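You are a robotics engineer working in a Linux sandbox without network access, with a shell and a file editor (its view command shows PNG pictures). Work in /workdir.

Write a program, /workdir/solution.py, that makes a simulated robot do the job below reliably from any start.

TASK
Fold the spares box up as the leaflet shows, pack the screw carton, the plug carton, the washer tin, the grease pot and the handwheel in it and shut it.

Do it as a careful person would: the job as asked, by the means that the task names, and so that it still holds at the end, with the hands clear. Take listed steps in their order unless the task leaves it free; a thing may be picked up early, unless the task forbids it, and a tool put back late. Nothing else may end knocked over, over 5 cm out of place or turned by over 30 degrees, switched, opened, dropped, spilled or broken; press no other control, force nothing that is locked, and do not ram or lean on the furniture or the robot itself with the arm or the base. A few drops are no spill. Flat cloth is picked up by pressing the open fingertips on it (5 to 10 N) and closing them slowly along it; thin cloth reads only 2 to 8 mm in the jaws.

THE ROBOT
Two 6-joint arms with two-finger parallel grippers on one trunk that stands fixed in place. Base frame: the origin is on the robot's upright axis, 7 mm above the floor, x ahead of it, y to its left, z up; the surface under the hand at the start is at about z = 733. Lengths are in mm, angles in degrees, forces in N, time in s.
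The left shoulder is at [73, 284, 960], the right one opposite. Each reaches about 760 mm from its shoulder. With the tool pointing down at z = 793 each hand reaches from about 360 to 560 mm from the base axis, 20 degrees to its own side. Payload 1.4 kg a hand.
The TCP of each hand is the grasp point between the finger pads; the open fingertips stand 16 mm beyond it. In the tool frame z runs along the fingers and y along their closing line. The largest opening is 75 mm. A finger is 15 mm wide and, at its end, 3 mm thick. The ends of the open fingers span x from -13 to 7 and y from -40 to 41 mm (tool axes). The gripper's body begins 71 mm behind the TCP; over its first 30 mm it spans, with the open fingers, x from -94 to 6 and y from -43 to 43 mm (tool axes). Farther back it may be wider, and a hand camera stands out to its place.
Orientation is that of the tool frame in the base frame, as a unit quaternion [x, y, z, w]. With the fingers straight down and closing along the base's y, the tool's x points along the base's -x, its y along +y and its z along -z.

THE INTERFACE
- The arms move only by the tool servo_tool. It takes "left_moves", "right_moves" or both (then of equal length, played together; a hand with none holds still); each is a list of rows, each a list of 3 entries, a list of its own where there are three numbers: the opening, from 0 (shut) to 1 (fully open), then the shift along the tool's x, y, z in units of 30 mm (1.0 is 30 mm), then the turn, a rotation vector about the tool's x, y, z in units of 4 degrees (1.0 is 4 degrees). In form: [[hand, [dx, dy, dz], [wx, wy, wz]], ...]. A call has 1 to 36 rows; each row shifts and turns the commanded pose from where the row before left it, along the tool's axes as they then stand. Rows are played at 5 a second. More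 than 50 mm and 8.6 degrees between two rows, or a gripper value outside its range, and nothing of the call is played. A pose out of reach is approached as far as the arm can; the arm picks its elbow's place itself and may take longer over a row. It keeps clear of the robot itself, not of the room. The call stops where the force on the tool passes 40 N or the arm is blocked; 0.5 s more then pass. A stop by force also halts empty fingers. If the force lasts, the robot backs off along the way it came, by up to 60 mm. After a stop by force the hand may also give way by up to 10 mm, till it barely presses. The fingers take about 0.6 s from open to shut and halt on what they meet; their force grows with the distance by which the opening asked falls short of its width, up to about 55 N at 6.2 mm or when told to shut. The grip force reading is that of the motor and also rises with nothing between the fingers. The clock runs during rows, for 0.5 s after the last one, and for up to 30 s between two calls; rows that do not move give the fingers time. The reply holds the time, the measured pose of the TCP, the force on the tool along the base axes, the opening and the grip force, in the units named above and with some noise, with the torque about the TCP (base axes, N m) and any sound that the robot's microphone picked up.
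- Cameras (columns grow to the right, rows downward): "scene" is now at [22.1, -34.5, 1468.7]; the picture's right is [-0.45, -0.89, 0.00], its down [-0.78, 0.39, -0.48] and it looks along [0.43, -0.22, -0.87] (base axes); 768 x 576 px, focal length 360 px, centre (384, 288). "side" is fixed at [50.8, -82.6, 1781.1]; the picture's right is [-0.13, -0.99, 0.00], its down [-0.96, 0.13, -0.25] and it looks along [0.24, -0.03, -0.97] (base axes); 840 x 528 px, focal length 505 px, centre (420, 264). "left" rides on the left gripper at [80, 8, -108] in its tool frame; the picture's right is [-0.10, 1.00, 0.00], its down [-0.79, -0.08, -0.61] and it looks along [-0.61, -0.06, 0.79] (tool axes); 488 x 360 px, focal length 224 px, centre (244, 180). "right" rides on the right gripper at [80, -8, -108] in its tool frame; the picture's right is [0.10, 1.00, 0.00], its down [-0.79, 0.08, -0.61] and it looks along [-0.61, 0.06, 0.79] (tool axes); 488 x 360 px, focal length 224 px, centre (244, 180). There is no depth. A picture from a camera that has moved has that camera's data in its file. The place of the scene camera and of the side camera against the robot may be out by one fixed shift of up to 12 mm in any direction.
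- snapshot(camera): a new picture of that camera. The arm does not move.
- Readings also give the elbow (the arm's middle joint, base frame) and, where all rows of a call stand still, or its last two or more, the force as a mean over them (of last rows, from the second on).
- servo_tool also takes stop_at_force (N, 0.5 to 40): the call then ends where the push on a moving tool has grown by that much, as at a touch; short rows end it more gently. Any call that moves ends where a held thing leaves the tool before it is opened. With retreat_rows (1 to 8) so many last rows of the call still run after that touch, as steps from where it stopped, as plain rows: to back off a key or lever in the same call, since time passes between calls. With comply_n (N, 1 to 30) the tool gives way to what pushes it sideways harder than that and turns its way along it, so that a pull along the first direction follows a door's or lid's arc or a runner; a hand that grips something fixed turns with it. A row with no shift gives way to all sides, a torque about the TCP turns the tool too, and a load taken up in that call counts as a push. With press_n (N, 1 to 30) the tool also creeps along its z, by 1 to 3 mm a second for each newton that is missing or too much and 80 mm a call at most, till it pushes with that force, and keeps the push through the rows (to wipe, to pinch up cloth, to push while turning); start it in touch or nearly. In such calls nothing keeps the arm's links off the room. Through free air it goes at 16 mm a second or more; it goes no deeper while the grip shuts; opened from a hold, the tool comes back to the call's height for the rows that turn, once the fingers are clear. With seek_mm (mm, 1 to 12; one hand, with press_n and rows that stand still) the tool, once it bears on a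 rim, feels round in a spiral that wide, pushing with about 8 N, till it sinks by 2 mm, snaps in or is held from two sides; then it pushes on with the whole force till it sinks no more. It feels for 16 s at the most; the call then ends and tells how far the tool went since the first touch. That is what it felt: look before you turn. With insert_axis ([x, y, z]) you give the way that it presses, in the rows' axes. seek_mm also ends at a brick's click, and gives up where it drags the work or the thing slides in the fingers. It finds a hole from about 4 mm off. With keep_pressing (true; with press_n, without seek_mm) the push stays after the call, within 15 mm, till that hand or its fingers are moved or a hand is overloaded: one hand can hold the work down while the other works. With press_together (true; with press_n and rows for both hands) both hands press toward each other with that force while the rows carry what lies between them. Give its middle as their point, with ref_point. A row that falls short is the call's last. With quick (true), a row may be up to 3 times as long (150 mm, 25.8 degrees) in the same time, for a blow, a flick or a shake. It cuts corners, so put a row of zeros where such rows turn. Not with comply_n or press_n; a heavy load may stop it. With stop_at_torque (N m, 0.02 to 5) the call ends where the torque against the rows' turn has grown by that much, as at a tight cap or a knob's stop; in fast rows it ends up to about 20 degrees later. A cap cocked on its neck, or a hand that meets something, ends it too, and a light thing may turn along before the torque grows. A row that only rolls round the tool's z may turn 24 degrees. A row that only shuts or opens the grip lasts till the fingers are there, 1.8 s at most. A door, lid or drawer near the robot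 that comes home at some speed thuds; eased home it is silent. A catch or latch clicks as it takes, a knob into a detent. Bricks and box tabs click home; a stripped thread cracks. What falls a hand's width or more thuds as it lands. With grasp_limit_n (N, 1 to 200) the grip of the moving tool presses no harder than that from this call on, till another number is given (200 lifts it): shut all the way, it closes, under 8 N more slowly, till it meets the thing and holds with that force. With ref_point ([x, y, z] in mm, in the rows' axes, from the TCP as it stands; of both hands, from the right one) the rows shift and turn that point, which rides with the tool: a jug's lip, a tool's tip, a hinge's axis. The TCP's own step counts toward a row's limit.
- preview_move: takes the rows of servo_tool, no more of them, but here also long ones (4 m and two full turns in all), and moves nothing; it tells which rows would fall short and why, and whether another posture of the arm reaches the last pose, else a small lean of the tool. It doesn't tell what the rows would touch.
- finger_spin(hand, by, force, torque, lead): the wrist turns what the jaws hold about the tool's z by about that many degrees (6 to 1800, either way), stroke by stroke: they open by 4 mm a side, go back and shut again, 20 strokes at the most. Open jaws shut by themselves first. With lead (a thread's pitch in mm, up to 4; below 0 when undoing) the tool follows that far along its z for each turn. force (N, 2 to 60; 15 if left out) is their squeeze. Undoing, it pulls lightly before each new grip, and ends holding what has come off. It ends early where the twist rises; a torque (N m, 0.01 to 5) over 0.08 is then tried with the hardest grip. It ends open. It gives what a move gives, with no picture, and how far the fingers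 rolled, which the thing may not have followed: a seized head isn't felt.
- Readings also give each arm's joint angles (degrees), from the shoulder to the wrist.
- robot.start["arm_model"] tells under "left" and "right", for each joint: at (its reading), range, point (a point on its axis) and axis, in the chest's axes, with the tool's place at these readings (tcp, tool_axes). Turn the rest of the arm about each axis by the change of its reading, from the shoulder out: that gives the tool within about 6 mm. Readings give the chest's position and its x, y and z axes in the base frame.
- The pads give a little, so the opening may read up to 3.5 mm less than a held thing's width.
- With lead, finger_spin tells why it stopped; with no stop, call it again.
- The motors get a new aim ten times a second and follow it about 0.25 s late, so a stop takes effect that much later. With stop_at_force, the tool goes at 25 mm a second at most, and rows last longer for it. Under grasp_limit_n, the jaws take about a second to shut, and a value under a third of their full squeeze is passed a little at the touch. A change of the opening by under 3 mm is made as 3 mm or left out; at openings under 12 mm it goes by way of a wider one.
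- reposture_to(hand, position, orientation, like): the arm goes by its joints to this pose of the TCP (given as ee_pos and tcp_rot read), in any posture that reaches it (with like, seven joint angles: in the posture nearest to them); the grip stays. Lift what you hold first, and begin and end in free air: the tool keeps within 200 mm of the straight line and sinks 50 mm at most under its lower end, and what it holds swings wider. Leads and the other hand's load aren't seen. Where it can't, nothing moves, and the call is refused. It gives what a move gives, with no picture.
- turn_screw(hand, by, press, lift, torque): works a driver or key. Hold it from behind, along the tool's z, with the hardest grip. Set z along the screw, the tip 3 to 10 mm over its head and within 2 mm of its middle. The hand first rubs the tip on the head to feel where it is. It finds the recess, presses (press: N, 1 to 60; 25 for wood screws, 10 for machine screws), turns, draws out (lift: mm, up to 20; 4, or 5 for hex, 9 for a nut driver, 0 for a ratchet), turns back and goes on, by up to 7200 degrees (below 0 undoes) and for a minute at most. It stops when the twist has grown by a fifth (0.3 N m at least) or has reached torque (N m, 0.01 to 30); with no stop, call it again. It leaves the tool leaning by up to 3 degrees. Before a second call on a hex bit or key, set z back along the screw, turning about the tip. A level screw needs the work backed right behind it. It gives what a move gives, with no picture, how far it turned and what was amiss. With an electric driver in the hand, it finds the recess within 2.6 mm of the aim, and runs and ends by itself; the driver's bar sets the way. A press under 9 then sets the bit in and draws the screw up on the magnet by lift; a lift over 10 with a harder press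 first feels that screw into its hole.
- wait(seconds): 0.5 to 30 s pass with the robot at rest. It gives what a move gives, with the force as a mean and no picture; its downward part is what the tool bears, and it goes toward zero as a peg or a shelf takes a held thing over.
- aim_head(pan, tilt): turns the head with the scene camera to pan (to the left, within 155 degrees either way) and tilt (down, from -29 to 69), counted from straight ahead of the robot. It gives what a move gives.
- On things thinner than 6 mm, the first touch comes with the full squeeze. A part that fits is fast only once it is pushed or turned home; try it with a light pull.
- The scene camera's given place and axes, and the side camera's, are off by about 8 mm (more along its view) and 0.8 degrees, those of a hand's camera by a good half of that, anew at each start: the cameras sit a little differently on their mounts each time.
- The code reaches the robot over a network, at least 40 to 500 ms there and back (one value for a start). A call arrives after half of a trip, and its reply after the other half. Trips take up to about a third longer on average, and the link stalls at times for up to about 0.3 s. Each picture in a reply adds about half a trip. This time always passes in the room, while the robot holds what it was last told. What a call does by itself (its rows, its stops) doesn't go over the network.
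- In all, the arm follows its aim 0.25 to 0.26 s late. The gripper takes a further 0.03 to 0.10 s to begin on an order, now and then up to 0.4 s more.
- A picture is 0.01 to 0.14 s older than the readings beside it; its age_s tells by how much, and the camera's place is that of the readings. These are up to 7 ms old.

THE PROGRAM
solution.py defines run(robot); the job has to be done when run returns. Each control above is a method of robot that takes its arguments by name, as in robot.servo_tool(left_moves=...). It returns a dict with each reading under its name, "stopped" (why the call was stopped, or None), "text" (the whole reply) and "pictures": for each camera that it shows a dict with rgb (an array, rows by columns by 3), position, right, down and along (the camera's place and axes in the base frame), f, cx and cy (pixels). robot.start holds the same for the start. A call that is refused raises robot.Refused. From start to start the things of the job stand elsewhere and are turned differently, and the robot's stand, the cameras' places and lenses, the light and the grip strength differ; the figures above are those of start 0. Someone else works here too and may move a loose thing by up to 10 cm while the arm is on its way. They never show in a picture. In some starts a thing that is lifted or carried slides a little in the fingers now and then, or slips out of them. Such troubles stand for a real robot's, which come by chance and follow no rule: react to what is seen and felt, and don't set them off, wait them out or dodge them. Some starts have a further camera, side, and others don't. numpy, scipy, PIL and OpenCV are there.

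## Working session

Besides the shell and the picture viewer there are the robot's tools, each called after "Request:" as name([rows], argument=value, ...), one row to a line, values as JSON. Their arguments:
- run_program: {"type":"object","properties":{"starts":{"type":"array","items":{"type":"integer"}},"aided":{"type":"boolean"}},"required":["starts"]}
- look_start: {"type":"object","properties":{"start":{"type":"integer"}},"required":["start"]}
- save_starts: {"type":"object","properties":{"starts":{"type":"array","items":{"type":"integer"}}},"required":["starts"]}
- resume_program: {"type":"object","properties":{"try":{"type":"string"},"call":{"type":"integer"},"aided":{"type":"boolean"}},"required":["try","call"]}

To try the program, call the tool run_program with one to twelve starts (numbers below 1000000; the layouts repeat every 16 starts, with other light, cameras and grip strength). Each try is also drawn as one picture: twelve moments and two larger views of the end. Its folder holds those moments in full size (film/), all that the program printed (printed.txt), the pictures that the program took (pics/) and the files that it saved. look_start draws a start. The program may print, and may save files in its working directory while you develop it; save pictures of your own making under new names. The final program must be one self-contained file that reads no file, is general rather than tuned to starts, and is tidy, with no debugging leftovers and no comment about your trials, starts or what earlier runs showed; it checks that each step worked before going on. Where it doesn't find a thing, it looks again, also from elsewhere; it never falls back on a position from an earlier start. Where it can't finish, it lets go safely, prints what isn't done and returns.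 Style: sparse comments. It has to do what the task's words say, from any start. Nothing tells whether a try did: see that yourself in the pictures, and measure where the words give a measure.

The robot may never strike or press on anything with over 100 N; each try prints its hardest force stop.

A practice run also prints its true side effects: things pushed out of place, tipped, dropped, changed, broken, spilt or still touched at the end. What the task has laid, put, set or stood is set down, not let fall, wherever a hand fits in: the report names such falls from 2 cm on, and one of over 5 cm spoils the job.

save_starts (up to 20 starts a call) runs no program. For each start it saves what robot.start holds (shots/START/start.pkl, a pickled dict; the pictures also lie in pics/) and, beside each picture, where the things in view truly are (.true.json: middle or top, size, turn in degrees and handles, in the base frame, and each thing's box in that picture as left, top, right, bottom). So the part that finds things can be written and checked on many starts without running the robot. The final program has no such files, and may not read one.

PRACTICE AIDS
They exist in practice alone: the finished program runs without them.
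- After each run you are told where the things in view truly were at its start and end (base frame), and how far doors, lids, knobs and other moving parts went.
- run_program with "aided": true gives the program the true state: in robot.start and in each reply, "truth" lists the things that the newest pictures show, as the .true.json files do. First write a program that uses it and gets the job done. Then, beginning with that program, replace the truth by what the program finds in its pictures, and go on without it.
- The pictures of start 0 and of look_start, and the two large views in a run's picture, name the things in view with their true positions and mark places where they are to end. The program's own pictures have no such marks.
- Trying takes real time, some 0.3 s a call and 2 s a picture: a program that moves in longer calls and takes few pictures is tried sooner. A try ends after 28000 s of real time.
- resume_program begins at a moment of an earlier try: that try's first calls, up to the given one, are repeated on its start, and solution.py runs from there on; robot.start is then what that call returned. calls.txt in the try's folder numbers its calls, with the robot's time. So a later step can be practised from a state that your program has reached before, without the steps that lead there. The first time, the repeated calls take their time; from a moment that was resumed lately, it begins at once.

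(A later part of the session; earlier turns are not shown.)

Request:
run_program(starts=[32,33,36,37,39,40,41,42,43,45,46,47], aided=true)

```text
start 32: the program ran to its end; ended at 2254 s after 1042 calls; force stops 0; side effects: none; picture: runs/145_start32/film.png
truly, at the start (base frame, mm): spares box middle [286.0, 234.0, 742.0], turned 41.0 degrees; screw carton middle [493.0, -38.0, 752.0], turned 167.0 degrees; spares box inside top [285.0, 235.0, 744.0], turned 41.0 degrees; plug carton middle [363.0, -27.0, 752.0], turned -9.0 degrees; washer tin middle [595.0, 50.0, 751.0], turned 85.0 degrees; grease pot middle [426.0, -88.0, 753.0], turned 131.0 degrees; handwheel middle [696.0, 110.0, 753.0], turned -30.0 degrees; spares box left front ear middle [267.0, 62.0, 742.0], turned to -0.0 degrees (shut 90.0, open 0.0); spares box front wall middle [362.0, 145.0, 742.0], turned to -0.0 degrees (shut 90.0, open 0.0); spares box left side middle [191.0, 151.0, 742.0], turned to 0.0 degrees (shut 90.0, open 0.0); spares box wall top middle [380.0, 124.0, 742.0], turned to -0.0 degrees (shut 90.0, open 0.0); spares box inner wall middle [398.0, 104.0, 742.0], turned to 0.0 degrees (shut 90.0, open 0.0); spares box back wall middle [211.0, 322.0, 742.0], turned to -0.0 degrees (shut 90.0, open 0.0); spares box right side middle [382.0, 316.0, 742.0], turned to 0.0 degrees (shut 90.0, open 0.0); spares box right front ear middle [458.0, 227.0, 742.0], turned to -0.0 degrees (shut 90.0, open 0.0); leaflet middle [463.0, 425.0, 888.0], turned -46.0 degrees
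truly, at the end (base frame, mm): spares box middle [503.0, -8.0, 742.0], turned 46.0 degrees; screw carton middle [548.0, 3.0, 755.0], turned -162.0 degrees; spares box inside top [502.0, -6.0, 744.0], turned 46.0 degrees; plug carton middle [491.0, -60.0, 755.0], turned 17.0 degrees; washer tin middle [512.0, 66.0, 754.0], turned 133.0 degrees; grease pot middle [460.0, 27.0, 756.0], turned 148.0 degrees; handwheel middle [433.0, -23.0, 756.0], turned -73.0 degrees; leaflet middle [463.0, 425.0, 888.0], turned -46.0 degrees; spares box left side middle [433.0, -81.0, 767.0], turned to 89.6 degrees (shut 90.0, open 0.0); spares box left lid wing middle [434.0, -74.0, 769.0], turned to 94.1 degrees (shut 90.0, open 0.0); spares box right back ear middle [490.0, 107.0, 767.0], turned to 89.4 degrees (shut 90.0, open 0.0); spares box back wall middle [436.0, 56.0, 767.0], turned to 87.6 degrees (shut 90.0, open 0.0); spares box left front ear middle [517.0, -121.0, 767.0], turned to 89.6 degrees (shut 90.0, open 0.0); door middle [186.0, -710.0, 1000.0], turned to 0.0 degrees (shut 0.0, open 100.0); spares box lid middle [498.0, -3.0, 788.0], turned to 94.6 degrees (shut 90.0, open 0.0); spares box wall top middle [567.0, -69.0, 792.0], turned to 81.3 degrees (shut 90.0, open 0.0)
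truly, parts that move: spares box left front ear turns from 90 (shut) to 0 (open) degrees: -0 at the start, -41.3 to 158.8 on the way, 89.6 at the end; spares box front wall turns from 90 (shut) to 0 (open) degrees: -0 at the start, -2.6 to 90.6 on the way, 89.5 at the end; spares box left side turns from 90 (shut) to 0 (open) degrees: 0 at the start, 0 to 151.1 on the way, 89.6 at the end; spares box wall top turns from 90 (shut) to 0 (open) degrees: -0 at the start, -0.2 to 98.4 on the way, 81.3 at the end; spares box inner wall turns from 90 (shut) to 0 (open) degrees: 0 at the start, 0 to 109.7 on the way, 97.8 at the end; spares box back wall turns from 90 (shut) to 0 (open) degrees: -0 at the start, -0.4 to 90.5 on the way, 87.6 at the end; spares box right side turns from 90 (shut) to 0 (open) degrees: 0 at the start, 0 to 147.5 on the way, 90 at the end; spares box right front ear turns from 90 (shut) to 0 (open) degrees: -0 at the start, -30.3 to 150.8 on the way, 89.6 at the end

start 33: the program ran to its end; ended at 2410 s after 1170 calls; force stops 0; side effects: none; picture: runs/145_start33/film.png
truly, at the start (base frame, mm): spares box middle [330.0, 161.0, 747.0], turned 40.0 degrees; screw carton middle [421.0, -96.0, 756.0], turned -42.0 degrees; spares box inside top [329.0, 163.0, 748.0], turned 40.0 degrees; plug carton middle [535.0, -1.0, 756.0], turned 167.0 degrees; washer tin middle [616.0, 31.0, 755.0], turned 161.0 degrees; grease pot middle [578.0, -118.0, 757.0], turned -61.0 degrees; handwheel middle [712.0, -34.0, 757.0], turned -94.0 degrees; leaflet middle [451.0, 390.0, 893.0], turned -50.0 degrees; spares box right side middle [427.0, 242.0, 747.0], turned to 0.0 degrees (shut 90.0, open 0.0); spares box back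 wall middle [255.0, 251.0, 747.0], turned to -0.0 degrees (shut 90.0, open 0.0); spares box left front ear middle [308.0, -10.0, 747.0], turned to -0.0 degrees (shut 90.0, open 0.0); spares box front wall middle [404.0, 72.0, 747.0], turned to -0.0 degrees (shut 90.0, open 0.0); spares box right back ear middle [352.0, 331.0, 747.0], turned to 0.0 degrees (shut 90.0, open 0.0); spares box left side middle [233.0, 81.0, 747.0], turned to 0.0 degrees (shut 90.0, open 0.0); spares box wall top middle [422.0, 51.0, 747.0], turned to -0.0 degrees (shut 90.0, open 0.0); spares box right front ear middle [502.0, 152.0, 747.0], turned to -0.0 degrees (shut 90.0, open 0.0)
truly, at the end (base frame, mm): spares box middle [440.0, -102.0, 747.0], turned 43.0 degrees; screw carton middle [482.0, -97.0, 759.0], turned 15.0 degrees; spares box inside top [438.0, -101.0, 748.0], turned 43.0 degrees; plug carton middle [422.0, -155.0, 759.0], turned -137.0 degrees; washer tin middle [365.0, -116.0, 758.0], turned 144.0 degrees; grease pot middle [398.0, -61.0, 761.0], turned 12.0 degrees; handwheel middle [453.0, -32.0, 760.0], turned -51.0 degrees; leaflet middle [454.0, 393.0, 893.0], turned -49.0 degrees; spares box left side middle [365.0, -171.0, 772.0], turned to 89.5 degrees (shut 90.0, open 0.0); spares box left lid wing middle [367.0, -165.0, 773.0], turned to 93.6 degrees (shut 90.0, open 0.0); spares box left front ear middle [446.0, -216.0, 772.0], turned to 89.6 degrees (shut 90.0, open 0.0); spares box left back ear middle [325.0, -87.0, 772.0], turned to 89.5 degrees (shut 90.0, open 0.0); spares box lid middle [436.0, -98.0, 793.0], turned to 93.2 degrees (shut 90.0, open 0.0); spares box wall top middle [499.0, -168.0, 797.0], turned to 80.2 degrees (shut 90.0, open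 0.0); spares box inner wall middle [497.0, -165.0, 773.0], turned to 98.8 degrees (shut 90.0, open 0.0); spares box lid flap middle [494.0, -162.0, 769.0], turned to 86.9 degrees (shut 90.0, open 0.0)
truly, parts that move: spares box right side turns from 90 (shut) to 0 (open) degrees: 0 at the start, 0 to 161.5 on the way, 90.1 at the end; spares box back wall turns from 90 (shut) to 0 (open) degrees: -0 at the start, -0.1 to 90.5 on the way, 89 at the end; spares box left front ear turns from 90 (shut) to 0 (open) degrees: -0 at the start, -54 to 153 on the way, 89.6 at the end; spares box front wall turns from 90 (shut) to 0 (open) degrees: -0 at the start, -2.8 to 90.5 on the way, 89.5 at the end; spares box right back ear turns from 90 (shut) to 0 (open) degrees: 0 at the start, -78.9 to 151.5 on the way, 89.5 at the end; spares box left side turns from 90 (shut) to 0 (open) degrees: 0 at the start, 0 to 155.5 on the way, 89.5 at the end; spares box wall top turns from 90 (shut) to 0 (open) degrees: -0 at the start, -0.3 to 98.2 on the way, 80.2 at the end; spares box right front ear turns from 90 (shut) to 0 (open) degrees: -0 at the start, -78.9 to 156.3 on the way, 89.6 at the end

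start 36: the program ran to its end; ended at 984 s after 495 calls; force stops 0; side effects: spares right dust is still touched; picture: runs/145_start36/film.png
truly, at the start (base frame, mm): spares box middle [348.0, 118.0, 744.0], turned 50.0 degrees; screw carton middle [652.0, 102.0, 754.0], turned -172.0 degrees; spares box inside top [347.0, 119.0, 746.0], turned 50.0 degrees; plug carton middle [598.0, -76.0, 754.0], turned 152.0 degrees; washer tin middle [713.0, -5.0, 753.0], turned -101.0 degrees; grease pot middle [684.0, -107.0, 755.0], turned -165.0 degrees; handwheel middle [598.0, -183.0, 755.0], turned -127.0 degrees; door middle [317.0, -783.0, 1002.0], turned to 0.0 degrees (shut 0.0, open 100.0); spares box back wall middle [259.0, 192.0, 744.0], turned to -0.0 degrees (shut 90.0, open 0.0); spares box left side middle [267.0, 21.0, 744.0], turned to 0.0 degrees (shut 90.0, open 0.0); spares box left back ear middle [178.0, 95.0, 744.0], turned to 0.0 degrees (shut 90.0, open 0.0); spares box right side middle [429.0, 215.0, 744.0], turned to 0.0 degrees (shut 90.0, open 0.0); spares box right back ear middle [340.0, 289.0, 744.0], turned to 0.0 degrees (shut 90.0, open 0.0); spares box front wall middle [437.0, 44.0, 744.0], turned to -0.0 degrees (shut 90.0, open 0.0); spares box lid middle [173.0, 263.0, 744.0], turned to 0.0 degrees (shut 90.0, open 0.0); leaflet middle [493.0, 372.0, 890.0], turned -41.0 degrees
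truly, at the end (base frame, mm): spares box middle [420.0, -121.0, 87.0], turned -139.0 degrees; screw carton middle [652.0, 102.0, 754.0], turned -172.0 degrees; spares box inside top [419.0, -120.0, 85.0], turned -139.0 degrees; plug carton middle [598.0, -76.0, 754.0], turned 152.0 degrees; washer tin middle [713.0, -5.0, 753.0], turned -101.0 degrees; grease pot middle [684.0, -107.0, 755.0], turned -165.0 degrees; handwheel middle [598.0, -183.0, 755.0], turned -127.0 degrees; leaflet middle [493.0, 372.0, 890.0], turned -41.0 degrees
truly, parts that move: door turns from 0 (shut) to 100 (open) degrees: 0 at the start, 0 to 0 on the way, 0 at the end; spares box back wall turns from 90 (shut) to 0 (open) degrees: -0 at the start, -0.1 to 0.5 on the way, 0 at the end; spares box left side turns from 90 (shut) to 0 (open) degrees: 0 at the start, 0 to 156 on the way, 91.9 at the end; spares box left back ear turns from 90 (shut) to 0 (open) degrees: 0 at the start, -62.4 to 157.6 on the way, 88.9 at the end; spares box right side turns from 90 (shut) to 0 (open) degrees: 0 at the start, 0 to 153.2 on the way, 90 at the end; spares box right back ear turns from 90 (shut) to 0 (open) degrees: 0 at the start, -50.7 to 0 on the way, -30.3 at the end; spares box front wall turns from 90 (shut) to 0 (open) degrees: -0 at the start, -3.1 to 0.1 on the way, 0.1 at the end; spares box lid turns from 90 (shut) to 0 (open) degrees: 0 at the start, 0 to 0.2 on the way, -0 at the end
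ERR Failed('the box is not to be seen') ['job:2240', 'fold:1792', 'inspect:1166']

start 37: the program ran to its end; ended at 1295 s after 681 calls; force stops 0; side effects: none; picture: runs/145_start37/film.png
truly, at the start (base frame, mm): spares box middle [350.0, 201.0, 743.0], turned 80.0 degrees; screw carton middle [690.0, -38.0, 753.0], turned 133.0 degrees; spares box inside top [348.0, 201.0, 745.0], turned 80.0 degrees; plug carton middle [627.0, -151.0, 753.0], turned -113.0 degrees; washer tin middle [636.0, 151.0, 752.0], turned 66.0 degrees; grease pot middle [564.0, -89.0, 754.0], turned 107.0 degrees; handwheel middle [475.0, -52.0, 754.0], turned 88.0 degrees; spares box left side middle [328.0, 77.0, 743.0], turned to 0.0 degrees (shut 90.0, open 0.0); spares box front wall middle [464.0, 181.0, 743.0], turned to -0.0 degrees (shut 90.0, open 0.0); spares box wall top middle [492.0, 176.0, 743.0], turned to -0.0 degrees (shut 90.0, open 0.0); spares box left front ear middle [443.0, 56.0, 743.0], turned to -0.0 degrees (shut 90.0, open 0.0); spares box back wall middle [236.0, 221.0, 743.0], turned to -0.0 degrees (shut 90.0, open 0.0); spares box inner wall middle [519.0, 171.0, 743.0], turned to -0.0 degrees (shut 90.0, open 0.0); spares box right side middle [372.0, 325.0, 743.0], turned to 0.0 degrees (shut 90.0, open 0.0); spares box left back ear middle [214.0, 97.0, 743.0], turned to 0.0 degrees (shut 90.0, open 0.0); spares box right front ear middle [488.0, 304.0, 743.0], turned to -0.0 degrees (shut 90.0, open 0.0)
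truly, at the end (base frame, mm): spares box middle [367.0, 81.0, 743.0], turned 53.0 degrees; screw carton middle [763.0, 12.0, 753.0], turned 139.0 degrees; spares box inside top [365.0, 82.0, 745.0], turned 53.0 degrees; plug carton middle [420.0, 91.0, 756.0], turned -97.0 degrees; washer tin middle [322.0, 113.0, 755.0], turned 159.0 degrees; grease pot middle [374.0, 145.0, 757.0], turned -170.0 degrees; handwheel middle [307.0, 61.0, 757.0], turned 171.0 degrees; spares box right lid wing middle [253.0, 313.0, 743.0], turned to 0.3 degrees (shut 90.0, open 0.0); spares box lid middle [186.0, 219.0, 743.0], turned to -0.0 degrees (shut 90.0, open 0.0); spares box right back ear middle [340.0, 194.0, 767.0], turned to 88.3 degrees (shut 90.0, open 0.0); spares box back wall middle [274.0, 151.0, 743.0], turned to 0.0 degrees (shut 90.0, open 0.0); leaflet middle [524.0, 400.0, 889.0], turned -45.0 degrees; spares box right side middle [428.0, 162.0, 768.0], turned to 90.6 degrees (shut 90.0, open 0.0); spares box left back ear middle [252.0, 76.0, 767.0], turned to 89.6 degrees (shut 90.0, open 0.0); spares box left lid wing middle [113.0, 128.0, 743.0], turned to 0.1 degrees (shut 90.0, open 0.0); spares box left side middle [306.0, 1.0, 768.0], turned to 90.9 degrees (shut 90.0, open 0.0)
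truly, parts that move: spares box left side turns from 90 (shut) to 0 (open) degrees: 0 at the start, 0 to 158 on the way, 90.9 at the end; spares box front wall turns from 90 (shut) to 0 (open) degrees: -0 at the start, -2.6 to 90.5 on the way, 89.5 at the end; spares box wall top turns from 90 (shut) to 0 (open) degrees: -0 at the start, -0.2 to 98.6 on the way, 80.2 at the end; spares box left front ear turns from 90 (shut) to 0 (open) degrees: -0 at the start, -66.3 to 150.7 on the way, 89.6 at the end; spares box back wall turns from 90 (shut) to 0 (open) degrees: -0 at the start, -0.3 to 0.5 on the way, 0 at the end; spares box inner wall turns from 90 (shut) to 0 (open) degrees: -0 at the start, -0 to 108.1 on the way, 98.8 at the end; spares box right side turns from 90 (shut) to 0 (open) degrees: 0 at the start, 0 to 149.8 on the way, 90.6 at the end; spares box left back ear turns from 90 (shut) to 0 (open) degrees: 0 at the start, -64.7 to 160.8 on the way, 89.6 at the end
ERR Failed('these could not be packed: screw carton') ['job:2240', 'pack_all:1976']

start 39: the program ran to its end; ended at 2616 s after 1118 calls; force stops 0; side effects: none; picture: runs/145_start39/film.png
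truly, at the start (base frame, mm): spares box middle [331.0, 212.0, 751.0], turned 42.0 degrees; screw carton middle [481.0, -110.0, 761.0], turned 104.0 degrees; spares box inside top [330.0, 214.0, 753.0], turned 42.0 degrees; plug carton middle [554.0, -15.0, 761.0], turned 109.0 degrees; washer tin middle [599.0, 65.0, 760.0], turned 40.0 degrees; grease pot middle [653.0, -22.0, 762.0], turned -37.0 degrees; handwheel middle [611.0, -132.0, 762.0], turned 81.0 degrees; spares box left front ear middle [317.0, 41.0, 751.0], turned to -0.0 degrees (shut 90.0, open 0.0); spares box left side middle [238.0, 127.0, 751.0], turned to 0.0 degrees (shut 90.0, open 0.0); spares box front wall middle [410.0, 126.0, 751.0], turned to -0.0 degrees (shut 90.0, open 0.0); spares box wall top middle [429.0, 106.0, 751.0], turned to -0.0 degrees (shut 90.0, open 0.0); spares box back wall middle [253.0, 298.0, 751.0], turned to -0.0 degrees (shut 90.0, open 0.0); spares box left back ear middle [160.0, 213.0, 751.0], turned to 0.0 degrees (shut 90.0, open 0.0); spares box inner wall middle [447.0, 86.0, 751.0], turned to 0.0 degrees (shut 90.0, open 0.0); spares box right side middle [425.0, 297.0, 751.0], turned to 0.0 degrees (shut 90.0, open 0.0); leaflet middle [433.0, 435.0, 897.0], turned -44.0 degrees
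truly, at the end (base frame, mm): spares box middle [517.0, -45.0, 751.0], turned 64.0 degrees; screw carton middle [505.0, -101.0, 764.0], turned 31.0 degrees; spares box inside top [516.0, -44.0, 753.0], turned 64.0 degrees; plug carton middle [553.0, -33.0, 764.0], turned 61.0 degrees; washer tin middle [457.0, -27.0, 763.0], turned -45.0 degrees; grease pot middle [499.0, 13.0, 765.0], turned 27.0 degrees; handwheel middle [439.0, -78.0, 765.0], turned -161.0 degrees; leaflet middle [433.0, 435.0, 897.0], turned -44.0 degrees; spares box left side middle [473.0, -136.0, 776.0], turned to 90.7 degrees (shut 90.0, open 0.0); spares box left lid wing middle [471.0, -131.0, 778.0], turned to 88.0 degrees (shut 90.0, open 0.0); spares box left back ear middle [405.0, -73.0, 775.0], turned to 89.5 degrees (shut 90.0, open 0.0); spares box right back ear middle [469.0, 60.0, 776.0], turned to 89.4 degrees (shut 90.0, open 0.0); door middle [213.0, -713.0, 1009.0], turned to 0.0 degrees (shut 0.0, open 100.0); spares box left front ear middle [566.0, -148.0, 775.0], turned to 89.6 degrees (shut 90.0, open 0.0); spares box back wall middle [433.0, -5.0, 776.0], turned to 87.6 degrees (shut 90.0, open 0.0); spares box lid middle [511.0, -42.0, 797.0], turned to 94.6 degrees (shut 90.0, open 0.0)
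truly, parts that move: spares box left front ear turns from 90 (shut) to 0 (open) degrees: -0 at the start, -76.4 to 154.2 on the way, 89.6 at the end; spares box left side turns from 90 (shut) to 0 (open) degrees: 0 at the start, 0 to 160.6 on the way, 90.7 at the end; spares box front wall turns from 90 (shut) to 0 (open) degrees: -0 at the start, -1.2 to 90.6 on the way, 89.5 at the end; spares box wall top turns from 90 (shut) to 0 (open) degrees: -0 at the start, -0.2 to 98.6 on the way, 81 at the end; spares box back wall turns from 90 (shut) to 0 (open) degrees: -0 at the start, -0.1 to 90.5 on the way, 87.6 at the end; spares box left back ear turns from 90 (shut) to 0 (open) degrees: 0 at the start, -38.3 to 163.3 on the way, 89.5 at the end; spares box inner wall turns from 90 (shut) to 0 (open) degrees: 0 at the start, 0 to 110.3 on the way, 98.1 at the end; spares box right side turns from 90 (shut) to 0 (open) degrees: 0 at the start, 0 to 150.3 on the way, 89.7 at the end

start 40: the program ran to its end; ended at 2389 s after 1066 calls; force stops 0; side effects: none; picture: runs/145_start40/film.png
truly, at the start (base frame, mm): spares box middle [303.0, 183.0, 751.0], turned 49.0 degrees; screw carton middle [479.0, -46.0, 760.0], turned 11.0 degrees; spares box inside top [301.0, 184.0, 752.0], turned 49.0 degrees; plug carton middle [620.0, -161.0, 760.0], turned -17.0 degrees; washer tin middle [543.0, 37.0, 759.0], turned -72.0 degrees; grease pot middle [349.0, -31.0, 761.0], turned 43.0 degrees; handwheel middle [610.0, -17.0, 761.0], turned -154.0 degrees; spares box front wall middle [391.0, 107.0, 751.0], turned to -0.0 degrees (shut 90.0, open 0.0); spares box left side middle [220.0, 87.0, 751.0], turned to 0.0 degrees (shut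 90.0, open 0.0); spares box wall top middle [412.0, 88.0, 751.0], turned to -0.0 degrees (shut 90.0, open 0.0); spares box back wall middle [215.0, 258.0, 751.0], turned to -0.0 degrees (shut 90.0, open 0.0); spares box left front ear middle [309.0, 10.0, 751.0], turned to -0.0 degrees (shut 90.0, open 0.0); spares box inner wall middle [433.0, 71.0, 751.0], turned to 0.0 degrees (shut 90.0, open 0.0); spares box right side middle [385.0, 278.0, 751.0], turned to 0.0 degrees (shut 90.0, open 0.0); leaflet middle [402.0, 391.0, 897.0], turned -39.0 degrees; spares box right front ear middle [474.0, 201.0, 751.0], turned to -0.0 degrees (shut 90.0, open 0.0)
truly, at the end (base frame, mm): spares box middle [548.0, -119.0, 751.0], turned 21.0 degrees; screw carton middle [593.0, -134.0, 763.0], turned -8.0 degrees; spares box inside top [547.0, -117.0, 752.0], turned 21.0 degrees; plug carton middle [520.0, -159.0, 763.0], turned 21.0 degrees; washer tin middle [526.0, -65.0, 762.0], turned -64.0 degrees; grease pot middle [484.0, -105.0, 765.0], turned -37.0 degrees; handwheel middle [589.0, -62.0, 764.0], turned -129.0 degrees; leaflet middle [402.0, 391.0, 897.0], turned -39.0 degrees; spares box left side middle [453.0, -155.0, 776.0], turned to 89.6 degrees (shut 90.0, open 0.0); spares box left lid wing middle [457.0, -149.0, 777.0], turned to 94.4 degrees (shut 90.0, open 0.0); spares box left front ear middle [512.0, -227.0, 776.0], turned to 89.6 degrees (shut 90.0, open 0.0); spares box wall top middle [579.0, -201.0, 801.0], turned to 79.5 degrees (shut 90.0, open 0.0); spares box inner wall middle [578.0, -198.0, 777.0], turned to 99.5 degrees (shut 90.0, open 0.0); spares box lid middle [545.0, -112.0, 797.0], turned to 94.6 degrees (shut 90.0, open 0.0);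 spares box front wall middle [581.0, -204.0, 776.0], turned to 89.5 degrees (shut 90.0, open 0.0); spares box lid flap middle [576.0, -193.0, 773.0], turned to 85.2 degrees (shut 90.0, open 0.0)
truly, parts that move: spares box front wall turns from 90 (shut) to 0 (open) degrees: -0 at the start, -1.7 to 90.6 on the way, 89.5 at the end; spares box left side turns from 90 (shut) to 0 (open) degrees: 0 at the start, 0 to 148.7 on the way, 89.6 at the end; spares box wall top turns from 90 (shut) to 0 (open) degrees: -0 at the start, -0.2 to 98.3 on the way, 79.5 at the end; spares box back wall turns from 90 (shut) to 0 (open) degrees: -0 at the start, -0.1 to 90.5 on the way, 87.6 at the end; spares box left front ear turns from 90 (shut) to 0 (open) degrees: -0 at the start, -34.6 to 157.5 on the way, 89.6 at the end; spares box inner wall turns from 90 (shut) to 0 (open) degrees: 0 at the start, 0 to 110.3 on the way, 99.5 at the end; spares box right side turns from 90 (shut) to 0 (open) degrees: 0 at the start, 0 to 156.2 on the way, 90 at the end; spares box right front ear turns from 90 (shut) to 0 (open) degrees: -0 at the start, -59.8 to 159.2 on the way, 89.6 at the end

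start 41: the program ran to its end; ended at 3137 s after 1427 calls; force stops 0; side effects: none; picture: runs/145_start41/film.png
truly, at the start (base frame, mm): spares box middle [314.0, 112.0, 743.0], turned 56.0 degrees; screw carton middle [476.0, -77.0, 753.0], turned -45.0 degrees; spares box inside top [313.0, 113.0, 745.0], turned 56.0 degrees; plug carton middle [588.0, 38.0, 753.0], turned 115.0 degrees; washer tin middle [436.0, -188.0, 752.0], turned -20.0 degrees; grease pot middle [583.0, -168.0, 754.0], turned 114.0 degrees; handwheel middle [724.0, -55.0, 754.0], turned -165.0 degrees; spares box left front ear middle [340.0, -58.0, 743.0], turned to -0.0 degrees (shut 90.0, open 0.0); spares box back wall middle [218.0, 178.0, 743.0], turned to -0.0 degrees (shut 90.0, open 0.0); leaflet middle [423.0, 349.0, 889.0], turned -44.0 degrees; spares box right side middle [385.0, 216.0, 743.0], turned to 0.0 degrees (shut 90.0, open 0.0); spares box front wall middle [410.0, 46.0, 743.0], turned to -0.0 degrees (shut 90.0, open 0.0); spares box left side middle [243.0, 8.0, 743.0], turned to 0.0 degrees (shut 90.0, open 0.0); spares box right back ear middle [290.0, 281.0, 743.0], turned to 0.0 degrees (shut 90.0, open 0.0); spares box wall top middle [433.0, 30.0, 743.0], turned to -0.0 degrees (shut 90.0, open 0.0); spares box left back ear middle [147.0, 73.0, 743.0], turned to 0.0 degrees (shut 90.0, open 0.0)
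truly, at the end (base frame, mm): spares box middle [611.0, 85.0, 743.0], turned 125.0 degrees; screw carton middle [663.0, 64.0, 756.0], turned 123.0 degrees; spares box inside top [610.0, 84.0, 745.0], turned 125.0 degrees; plug carton middle [619.0, 133.0, 756.0], turned 154.0 degrees; washer tin middle [569.0, 45.0, 755.0], turned 45.0 degrees; grease pot middle [556.0, 105.0, 757.0], turned -64.0 degrees; handwheel middle [630.0, 23.0, 757.0], turned -59.0 degrees; leaflet middle [426.0, 353.0, 889.0], turned -43.0 degrees; spares box right lid wing middle [454.0, 90.0, 844.0], turned to 96.1 degrees (shut 90.0, open 0.0); spares box right back ear middle [501.0, 99.0, 768.0], turned to 103.4 degrees (shut 90.0, open 0.0); spares box right side middle [552.0, 168.0, 768.0], turned to 89.4 degrees (shut 90.0, open 0.0); spares box lid flap middle [505.0, 9.0, 935.0], turned to 63.8 degrees (shut 90.0, open 0.0); spares box lid middle [494.0, 2.0, 839.0], turned to 75.8 degrees (shut 90.0, open 0.0)
truly, parts that move: spares box left front ear turns from 90 (shut) to 0 (open) degrees: -0 at the start, -69.4 to 155.2 on the way, 89.9 at the end; spares box back wall turns from 90 (shut) to 0 (open) degrees: -0 at the start, -0.1 to 33.2 on the way, 11.4 at the end; spares box right side turns from 90 (shut) to 0 (open) degrees: 0 at the start, 0 to 148.5 on the way, 89.4 at the end; spares box front wall turns from 90 (shut) to 0 (open) degrees: -0 at the start, -4 to 90.6 on the way, 89.5 at the end; spares box left side turns from 90 (shut) to 0 (open) degrees: 0 at the start, 0 to 158.2 on the way, 88.6 at the end; spares box right back ear turns from 90 (shut) to 0 (open) degrees: 0 at the start, -34.1 to 172 on the way, 103.4 at the end; spares box wall top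 turns from 90 (shut) to 0 (open) degrees: -0 at the start, -0.5 to 98.5 on the way, 79.9 at the end; spares box left back ear turns from 90 (shut) to 0 (open) degrees: 0 at the start, -59 to 167.8 on the way, 103.4 at the end
ERR Failed('the lid could not be folded: the hands cannot get at the box') ['job:2240', 'fold:1798']

start 42: the program ran to its end; ended at 2354 s after 1162 calls; force stops 0; side effects: none; picture: runs/145_start42/film.png
truly, at the start (base frame, mm): spares box middle [298.0, 169.0, 738.0], turned 45.0 degrees; screw carton middle [661.0, -117.0, 747.0], turned 13.0 degrees; spares box inside top [297.0, 170.0, 739.0], turned 45.0 degrees; plug carton middle [618.0, 126.0, 747.0], turned -63.0 degrees; washer tin middle [535.0, -16.0, 746.0], turned 118.0 degrees; grease pot middle [585.0, -165.0, 748.0], turned -120.0 degrees; handwheel middle [470.0, -129.0, 748.0], turned 168.0 degrees; spares box left side middle [209.0, 79.0, 738.0], turned to 0.0 degrees (shut 90.0, open 0.0); door middle [167.0, -774.0, 996.0], turned to 0.0 degrees (shut 0.0, open 100.0); spares box left front ear middle [293.0, -4.0, 738.0], turned to -0.0 degrees (shut 90.0, open 0.0); spares box front wall middle [381.0, 87.0, 738.0], turned to -0.0 degrees (shut 90.0, open 0.0); spares box wall top middle [400.0, 67.0, 738.0], turned to -0.0 degrees (shut 90.0, open 0.0); spares box back wall middle [215.0, 250.0, 738.0], turned to -0.0 degrees (shut 90.0, open 0.0); spares box inner wall middle [420.0, 48.0, 738.0], turned to 0.0 degrees (shut 90.0, open 0.0); spares box right side middle [386.0, 258.0, 738.0], turned to 0.0 degrees (shut 90.0, open 0.0); leaflet middle [403.0, 371.0, 884.0], turned -44.0 degrees
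truly, at the end (base frame, mm): spares box middle [439.0, -112.0, 738.0], turned 17.0 degrees; screw carton middle [403.0, -155.0, 750.0], turned -13.0 degrees; spares box inside top [438.0, -110.0, 739.0], turned 17.0 degrees; plug carton middle [483.0, -125.0, 750.0], turned -134.0 degrees; washer tin middle [377.0, -95.0, 749.0], turned 4.0 degrees; grease pot middle [481.0, -62.0, 752.0], turned -43.0 degrees; handwheel middle [421.0, -56.0, 751.0], turned -147.0 degrees; leaflet middle [403.0, 370.0, 884.0], turned -44.0 degrees; spares box left front ear middle [395.0, -218.0, 763.0], turned to 89.6 degrees (shut 90.0, open 0.0); spares box left side middle [341.0, -142.0, 763.0], turned to 89.6 degrees (shut 90.0, open 0.0); spares box left lid wing middle [346.0, -136.0, 764.0], turned to 93.5 degrees (shut 90.0, open 0.0); spares box wall top middle [465.0, -197.0, 788.0], turned to 79.6 degrees (shut 90.0, open 0.0); spares box front wall middle [466.0, -200.0, 763.0], turned to 89.5 degrees (shut 90.0, open 0.0); spares box inner wall middle [463.0, -193.0, 764.0], turned to 99.5 degrees (shut 90.0, open 0.0); spares box lid middle [437.0, -106.0, 784.0], turned to 94.1 degrees (shut 90.0, open 0.0); spares box right front ear middle [534.0, -175.0, 763.0], turned to 89.6 degrees (shut 90.0, open 0.0)
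truly, parts that move: spares box left side turns from 90 (shut) to 0 (open) degrees: 0 at the start, 0 to 145.6 on the way, 89.6 at the end; door turns from 0 (shut) to 100 (open) degrees: 0 at the start, 0 to 0 on the way, 0 at the end; spares box left front ear turns from 90 (shut) to 0 (open) degrees: -0 at the start, -21 to 159.3 on the way, 89.6 at the end; spares box front wall turns from 90 (shut) to 0 (open) degrees: -0 at the start, -5.5 to 90.6 on the way, 89.5 at the end; spares box wall top turns from 90 (shut) to 0 (open) degrees: -0 at the start, -0.2 to 98.5 on the way, 79.6 at the end; spares box back wall turns from 90 (shut) to 0 (open) degrees: -0 at the start, -0.3 to 90.5 on the way, 88.1 at the end; spares box inner wall turns from 90 (shut) to 0 (open) degrees: 0 at the start, 0 to 109.2 on the way, 99.5 at the end; spares box right side turns from 90 (shut) to 0 (open) degrees: 0 at the start, 0 to 150.2 on the way, 90 at the end

start 43: the program ran to its end; ended at 3157 s after 1433 calls; force stops 0; side effects: none; picture: runs/145_start43/film.png
truly, at the start (base frame, mm): spares box middle [342.0, 38.0, 733.0], turned 48.0 degrees; screw carton middle [701.0, -262.0, 743.0], turned 152.0 degrees; spares box inside top [341.0, 39.0, 735.0], turned 48.0 degrees; plug carton middle [606.0, -92.0, 743.0], turned 147.0 degrees; washer tin middle [629.0, -209.0, 742.0], turned 35.0 degrees; grease pot middle [529.0, -179.0, 744.0], turned -19.0 degrees; handwheel middle [480.0, -241.0, 744.0], turned 17.0 degrees; spares box left front ear middle [345.0, -135.0, 733.0], turned to -0.0 degrees (shut 90.0, open 0.0); spares box back wall middle [256.0, 116.0, 733.0], turned to -0.0 degrees (shut 90.0, open 0.0); spares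 box left back ear middle [172.0, 22.0, 733.0], turned to 0.0 degrees (shut 90.0, open 0.0); spares box left side middle [258.0, -56.0, 733.0], turned to 0.0 degrees (shut 90.0, open 0.0); spares box inner wall middle [469.0, -77.0, 733.0], turned to 0.0 degrees (shut 90.0, open 0.0); spares box wall top middle [449.0, -59.0, 733.0], turned to -0.0 degrees (shut 90.0, open 0.0); spares box front wall middle [428.0, -40.0, 733.0], turned to -0.0 degrees (shut 90.0, open 0.0); spares box lid middle [173.0, 190.0, 733.0], turned to 0.0 degrees (shut 90.0, open 0.0); spares box right back ear middle [341.0, 209.0, 733.0], turned to 0.0 degrees (shut 90.0, open 0.0)
truly, at the end (base frame, mm): spares box middle [421.0, -166.0, 733.0], turned 8.0 degrees; screw carton middle [377.0, -199.0, 746.0], turned 158.0 degrees; spares box inside top [421.0, -165.0, 735.0], turned 8.0 degrees; plug carton middle [472.0, -193.0, 746.0], turned 40.0 degrees; washer tin middle [358.0, -137.0, 745.0], turned 8.0 degrees; grease pot middle [471.0, -118.0, 747.0], turned -40.0 degrees; handwheel middle [411.0, -112.0, 747.0], turned 26.0 degrees; spares box left front ear middle [361.0, -264.0, 758.0], turned to 89.6 degrees (shut 90.0, open 0.0); spares box left side middle [321.0, -180.0, 758.0], turned to 89.6 degrees (shut 90.0, open 0.0); spares box left lid wing middle [325.0, -175.0, 760.0], turned to 91.9 degrees (shut 90.0, open 0.0); spares box wall top middle [433.0, -254.0, 783.0], turned to 79.8 degrees (shut 90.0, open 0.0); spares box inner wall middle [433.0, -250.0, 759.0], turned to 99.2 degrees (shut 90.0, open 0.0); spares box front wall middle [434.0, -257.0, 758.0], turned to 89.5 degrees (shut 90.0, open 0.0); leaflet middle [497.0, 256.0, 879.0], turned -45.0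 degrees; spares box lid flap middle [432.0, -246.0, 756.0], turned to 85.2 degrees (shut 90.0, open 0.0); spares box lid middle [420.0, -159.0, 779.0], turned to 94.6 degrees (shut 90.0, open 0.0)
truly, parts that move: spares box left front ear turns from 90 (shut) to 0 (open) degrees: -0 at the start, -44.7 to 156.2 on the way, 89.6 at the end; spares box back wall turns from 90 (shut) to 0 (open) degrees: -0 at the start, -0.2 to 90.5 on the way, 87.6 at the end; spares box left back ear turns from 90 (shut) to 0 (open) degrees: 0 at the start, -44.6 to 159.6 on the way, 89.7 at the end; spares box left side turns from 90 (shut) to 0 (open) degrees: 0 at the start, 0 to 151.4 on the way, 89.6 at the end; spares box inner wall turns from 90 (shut) to 0 (open) degrees: 0 at the start, -0.2 to 110 on the way, 99.2 at the end; spares box wall top turns from 90 (shut) to 0 (open) degrees: -0 at the start, -0.5 to 98.6 on the way, 79.8 at the end; spares box front wall turns from 90 (shut) to 0 (open) degrees: -0 at the start, -4 to 90.6 on the way, 89.5 at the end; spares box lid turns from 90 (shut) to 0 (open) degrees: 0 at the start, -0.1 to 94.6 on the way, 94.6 at the end

start 45: the program ran to its end; ended at 2351 s after 1156 calls; force stops 0; side effects: none; picture: runs/145_start45/film.png
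truly, at the start (base frame, mm): spares box middle [295.0, 156.0, 737.0], turned 55.0 degrees; screw carton middle [515.0, -45.0, 746.0], turned 13.0 degrees; spares box inside top [294.0, 157.0, 738.0], turned 55.0 degrees; plug carton middle [574.0, -115.0, 746.0], turned -70.0 degrees; washer tin middle [636.0, 107.0, 745.0], turned 145.0 degrees; grease pot middle [684.0, -69.0, 747.0], turned 9.0 degrees; handwheel middle [581.0, 59.0, 747.0], turned -107.0 degrees; leaflet middle [391.0, 367.0, 883.0], turned -39.0 degrees; spares box right side middle [367.0, 259.0, 737.0], turned to 0.0 degrees (shut 90.0, open 0.0); spares box left front ear middle [320.0, -15.0, 737.0], turned to -0.0 degrees (shut 90.0, open 0.0); spares box right back ear middle [272.0, 325.0, 737.0], turned to 0.0 degrees (shut 90.0, open 0.0); spares box back wall middle [200.0, 222.0, 737.0], turned to -0.0 degrees (shut 90.0, open 0.0); spares box right front ear middle [464.0, 192.0, 737.0], turned to -0.0 degrees (shut 90.0, open 0.0); spares box front wall middle [391.0, 89.0, 737.0], turned to -0.0 degrees (shut 90.0, open 0.0); spares box wall top middle [414.0, 74.0, 737.0], turned to -0.0 degrees (shut 90.0, open 0.0); spares box left side middle [223.0, 52.0, 737.0], turned to 0.0 degrees (shut 90.0, open 0.0)
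truly, at the end (base frame, mm): spares box middle [508.0, -51.0, 737.0], turned 44.0 degrees; screw carton middle [492.0, -103.0, 749.0], turned 44.0 degrees; spares box inside top [507.0, -49.0, 738.0], turned 44.0 degrees; plug carton middle [564.0, -44.0, 749.0], turned -103.0 degrees; washer tin middle [467.0, -7.0, 748.0], turned 160.0 degrees; grease pot middle [439.0, -64.0, 750.0], turned 25.0 degrees; handwheel middle [518.0, 17.0, 750.0], turned -70.0 degrees; leaflet middle [391.0, 367.0, 883.0], turned -39.0 degrees; spares box left side middle [434.0, -121.0, 762.0], turned to 89.7 degrees (shut 90.0, open 0.0); spares box left lid wing middle [435.0, -114.0, 763.0], turned to 90.7 degrees (shut 90.0, open 0.0); spares box left front ear middle [517.0, -165.0, 762.0], turned to 89.6 degrees (shut 90.0, open 0.0); spares box left back ear middle [393.0, -38.0, 762.0], turned to 89.4 degrees (shut 90.0, open 0.0); spares box back wall middle [444.0, 16.0, 762.0], turned to 87.6 degrees (shut 90.0, open 0.0); spares box lid middle [503.0, -46.0, 783.0], turned to 94.6 degrees (shut 90.0, open 0.0); spares box wall top middle [569.0, -115.0, 787.0], turned to 79.7 degrees (shut 90.0, open 0.0); spares box inner wall middle [566.0, -112.0, 763.0], turned to 99.3 degrees (shut 90.0, open 0.0)
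truly, parts that move: spares box right side turns from 90 (shut) to 0 (open) degrees: 0 at the start, 0 to 149.4 on the way, 89.9 at the end; spares box left front ear turns from 90 (shut) to 0 (open) degrees: -0 at the start, -77.2 to 158.6 on the way, 89.6 at the end; spares box right back ear turns from 90 (shut) to 0 (open) degrees: 0 at the start, -37.2 to 159.1 on the way, 89.4 at the end; spares box back wall turns from 90 (shut) to 0 (open) degrees: -0 at the start, -0.2 to 90.5 on the way, 87.6 at the end; spares box right front ear turns from 90 (shut) to 0 (open) degrees: -0 at the start, -37.3 to 158.4 on the way, 89.6 at the end; spares box front wall turns from 90 (shut) to 0 (open) degrees: -0 at the start, -4 to 90.5 on the way, 89.5 at the end; spares box wall top turns from 90 (shut) to 0 (open) degrees: -0 at the start, -0.1 to 98.4 on the way, 79.7 at the end; spares box left side turns from 90 (shut) to 0 (open) degrees: 0 at the start, 0 to 160.7 on the way, 89.7 at the end

start 46: the program ran to its end; ended at 1462 s after 722 calls; force stops 0; side effects: none; picture: runs/145_start46/film.png
truly, at the start (base frame, mm): spares box middle [344.0, 95.0, 749.0], turned 30.0 degrees; screw carton middle [582.0, -260.0, 759.0], turned -131.0 degrees; spares box inside top [344.0, 96.0, 751.0], turned 30.0 degrees; plug carton middle [658.0, 85.0, 759.0], turned 91.0 degrees; washer tin middle [559.0, -90.0, 758.0], turned 14.0 degrees; grease pot middle [501.0, -149.0, 760.0], turned -111.0 degrees; handwheel middle [724.0, -137.0, 760.0], turned 79.0 degrees; spares box back wall middle [287.0, 196.0, 749.0], turned to -0.0 degrees (shut 90.0, open 0.0); spares box left side middle [235.0, 32.0, 749.0], turned to 0.0 degrees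 (shut 90.0, open 0.0); spares box left back ear middle [178.0, 133.0, 749.0], turned to 0.0 degrees (shut 90.0, open 0.0); spares box front wall middle [402.0, -6.0, 749.0], turned to -0.0 degrees (shut 90.0, open 0.0); spares box right side middle [454.0, 157.0, 749.0], turned to 0.0 degrees (shut 90.0, open 0.0); spares box left front ear middle [293.0, -70.0, 749.0], turned to -0.0 degrees (shut 90.0, open 0.0); spares box wall top middle [416.0, -31.0, 749.0], turned to -0.0 degrees (shut 90.0, open 0.0); spares box right back ear middle [397.0, 257.0, 749.0], turned to 0.0 degrees (shut 90.0, open 0.0); spares box inner wall middle [429.0, -55.0, 749.0], turned to 0.0 degrees (shut 90.0, open 0.0)
truly, at the end (base frame, mm): spares box middle [384.0, 8.0, 749.0], turned 25.0 degrees; screw carton middle [430.0, -4.0, 762.0], turned 175.0 degrees; spares box inside top [383.0, 9.0, 751.0], turned 25.0 degrees; plug carton middle [658.0, 85.0, 759.0], turned 91.0 degrees; washer tin middle [415.0, 65.0, 761.0], turned 69.0 degrees; grease pot middle [357.0, 55.0, 763.0], turned -86.0 degrees; handwheel middle [318.0, 20.0, 763.0], turned 159.0 degrees; spares box lid flap middle [243.0, 310.0, 749.0], turned to 0.0 degrees (shut 90.0, open 0.0); spares box lid middle [288.0, 214.0, 749.0], turned to -0.0 degrees (shut 90.0, open 0.0); spares box right lid wing middle [392.0, 266.0, 749.0], turned to 0.0 degrees (shut 90.0, open 0.0); leaflet middle [493.0, 331.0, 895.0], turned -51.0 degrees; spares box left lid wing middle [181.0, 168.0, 749.0], turned to 0.2 degrees (shut 90.0, open 0.0); spares box left front ear middle [356.0, -103.0, 774.0], turned to 89.6 degrees (shut 90.0, open 0.0); spares box back wall middle [335.0, 113.0, 749.0], turned to 0.0 degrees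 (shut 90.0, open 0.0); spares box right back ear middle [414.0, 119.0, 774.0], turned to 89.3 degrees (shut 90.0, open 0.0); spares box left back ear middle [279.0, 57.0, 774.0], turned to 88.4 degrees (shut 90.0, open 0.0)
truly, parts that move: spares box back wall turns from 90 (shut) to 0 (open) degrees: -0 at the start, -0.2 to 1.3 on the way, 0 at the end; spares box left side turns from 90 (shut) to 0 (open) degrees: 0 at the start, 0 to 151.1 on the way, 90.1 at the end; spares box left back ear turns from 90 (shut) to 0 (open) degrees: 0 at the start, -43.3 to 157.5 on the way, 88.4 at the end; spares box front wall turns from 90 (shut) to 0 (open) degrees: -0 at the start, -5.9 to 90.6 on the way, 89.5 at the end; spares box right side turns from 90 (shut) to 0 (open) degrees: 0 at the start, 0 to 147.1 on the way, 90.2 at the end; spares box left front ear turns from 90 (shut) to 0 (open) degrees: -0 at the start, -43.4 to 157.3 on the way, 89.6 at the end; spares box wall top turns from 90 (shut) to 0 (open) degrees: -0 at the start, -0.3 to 98.4 on the way, 79.9 at the end; spares box right back ear turns from 90 (shut) to 0 (open) degrees: 0 at the start, -28.5 to 159.5 on the way, 89.3 at the end
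ERR Failed('these could not be packed: plug carton') ['job:2240', 'pack_all:1976']

start 47: the program ran to its end; ended at 2219 s after 1086 calls; force stops 0; side effects: none; picture: runs/145_start47/film.png
truly, at the start (base frame, mm): spares box middle [304.0, 93.0, 751.0], turned 39.0 degrees; screw carton middle [739.0, -176.0, 760.0], turned -156.0 degrees; spares box inside top [303.0, 94.0, 752.0], turned 39.0 degrees; plug carton middle [561.0, 37.0, 760.0], turned -11.0 degrees; washer tin middle [501.0, -118.0, 759.0], turned 3.0 degrees; grease pot middle [644.0, -110.0, 761.0], turned 25.0 degrees; handwheel middle [655.0, 70.0, 761.0], turned 119.0 degrees; spares box right side middle [401.0, 173.0, 751.0], turned to 0.0 degrees (shut 90.0, open 0.0); spares box back wall middle [230.0, 183.0, 751.0], turned to -0.0 degrees (shut 90.0, open 0.0); spares box front wall middle [377.0, 3.0, 751.0], turned to -0.0 degrees (shut 90.0, open 0.0); spares box left front ear middle [281.0, -78.0, 751.0], turned to -0.0 degrees (shut 90.0, open 0.0); spares box right back ear middle [328.0, 262.0, 751.0], turned to 0.0 degrees (shut 90.0, open 0.0); spares box wall top middle [395.0, -19.0, 751.0], turned to -0.0 degrees (shut 90.0, open 0.0); spares box left side middle [206.0, 13.0, 751.0], turned to 0.0 degrees (shut 90.0, open 0.0); leaflet middle [479.0, 305.0, 896.0], turned -45.0 degrees; spares box right front ear middle [476.0, 82.0, 751.0], turned to -0.0 degrees (shut 90.0, open 0.0)
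truly, at the end (base frame, mm): spares box middle [436.0, -86.0, 751.0], turned 23.0 degrees; screw carton middle [410.0, -128.0, 763.0], turned -154.0 degrees; spares box inside top [435.0, -84.0, 752.0], turned 23.0 degrees; plug carton middle [484.0, -91.0, 763.0], turned -3.0 degrees; washer tin middle [410.0, -32.0, 762.0], turned 17.0 degrees; grease pot middle [470.0, -22.0, 764.0], turned 50.0 degrees; handwheel middle [367.0, -70.0, 764.0], turned -156.0 degrees; leaflet middle [481.0, 307.0, 896.0], turned -45.0 degrees; spares box left front ear middle [404.0, -195.0, 775.0], turned to 89.6 degrees (shut 90.0, open 0.0); spares box left side middle [342.0, -126.0, 775.0], turned to 89.5 degrees (shut 90.0, open 0.0); spares box left lid wing middle [346.0, -120.0, 777.0], turned to 92.5 degrees (shut 90.0, open 0.0); spares box wall top middle [470.0, -167.0, 800.0], turned to 79.6 degrees (shut 90.0, open 0.0); spares box front wall middle [472.0, -170.0, 775.0], turned to 89.5 degrees (shut 90.0, open 0.0); spares box inner wall middle [469.0, -164.0, 777.0], turned to 99.5 degrees (shut 90.0, open 0.0); spares box lid middle [433.0, -80.0, 796.0], turned to 93.9 degrees (shut 90.0, open 0.0); spares box right front ear middle [537.0, -139.0, 775.0], turned to 89.6 degrees (shut 90.0, open 0.0)
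truly, parts that move: spares box right side turns from 90 (shut) to 0 (open) degrees: 0 at the start, 0 to 153 on the way, 90.1 at the end; spares box back wall turns from 90 (shut) to 0 (open) degrees: -0 at the start, -0.2 to 90.5 on the way, 88.3 at the end; spares box front wall turns from 90 (shut) to 0 (open) degrees: -0 at the start, -8.4 to 90.5 on the way, 89.5 at the end; spares box left front ear turns from 90 (shut) to 0 (open) degrees: -0 at the start, -42.3 to 154.4 on the way, 89.6 at the end; spares box right back ear turns from 90 (shut) to 0 (open) degrees: 0 at the start, -50.1 to 155.2 on the way, 89.5 at the end; spares box wall top turns from 90 (shut) to 0 (open) degrees: -0 at the start, -0.2 to 98.6 on the way, 79.6 at the end; spares box left side turns from 90 (shut) to 0 (open) degrees: 0 at the start, 0 to 150.9 on the way, 89.5 at the end; spares box right front ear turns from 90 (shut) to 0 (open) degrees: -0 at the start, -50.1 to 152.3 on the way, 89.6 at the end
```

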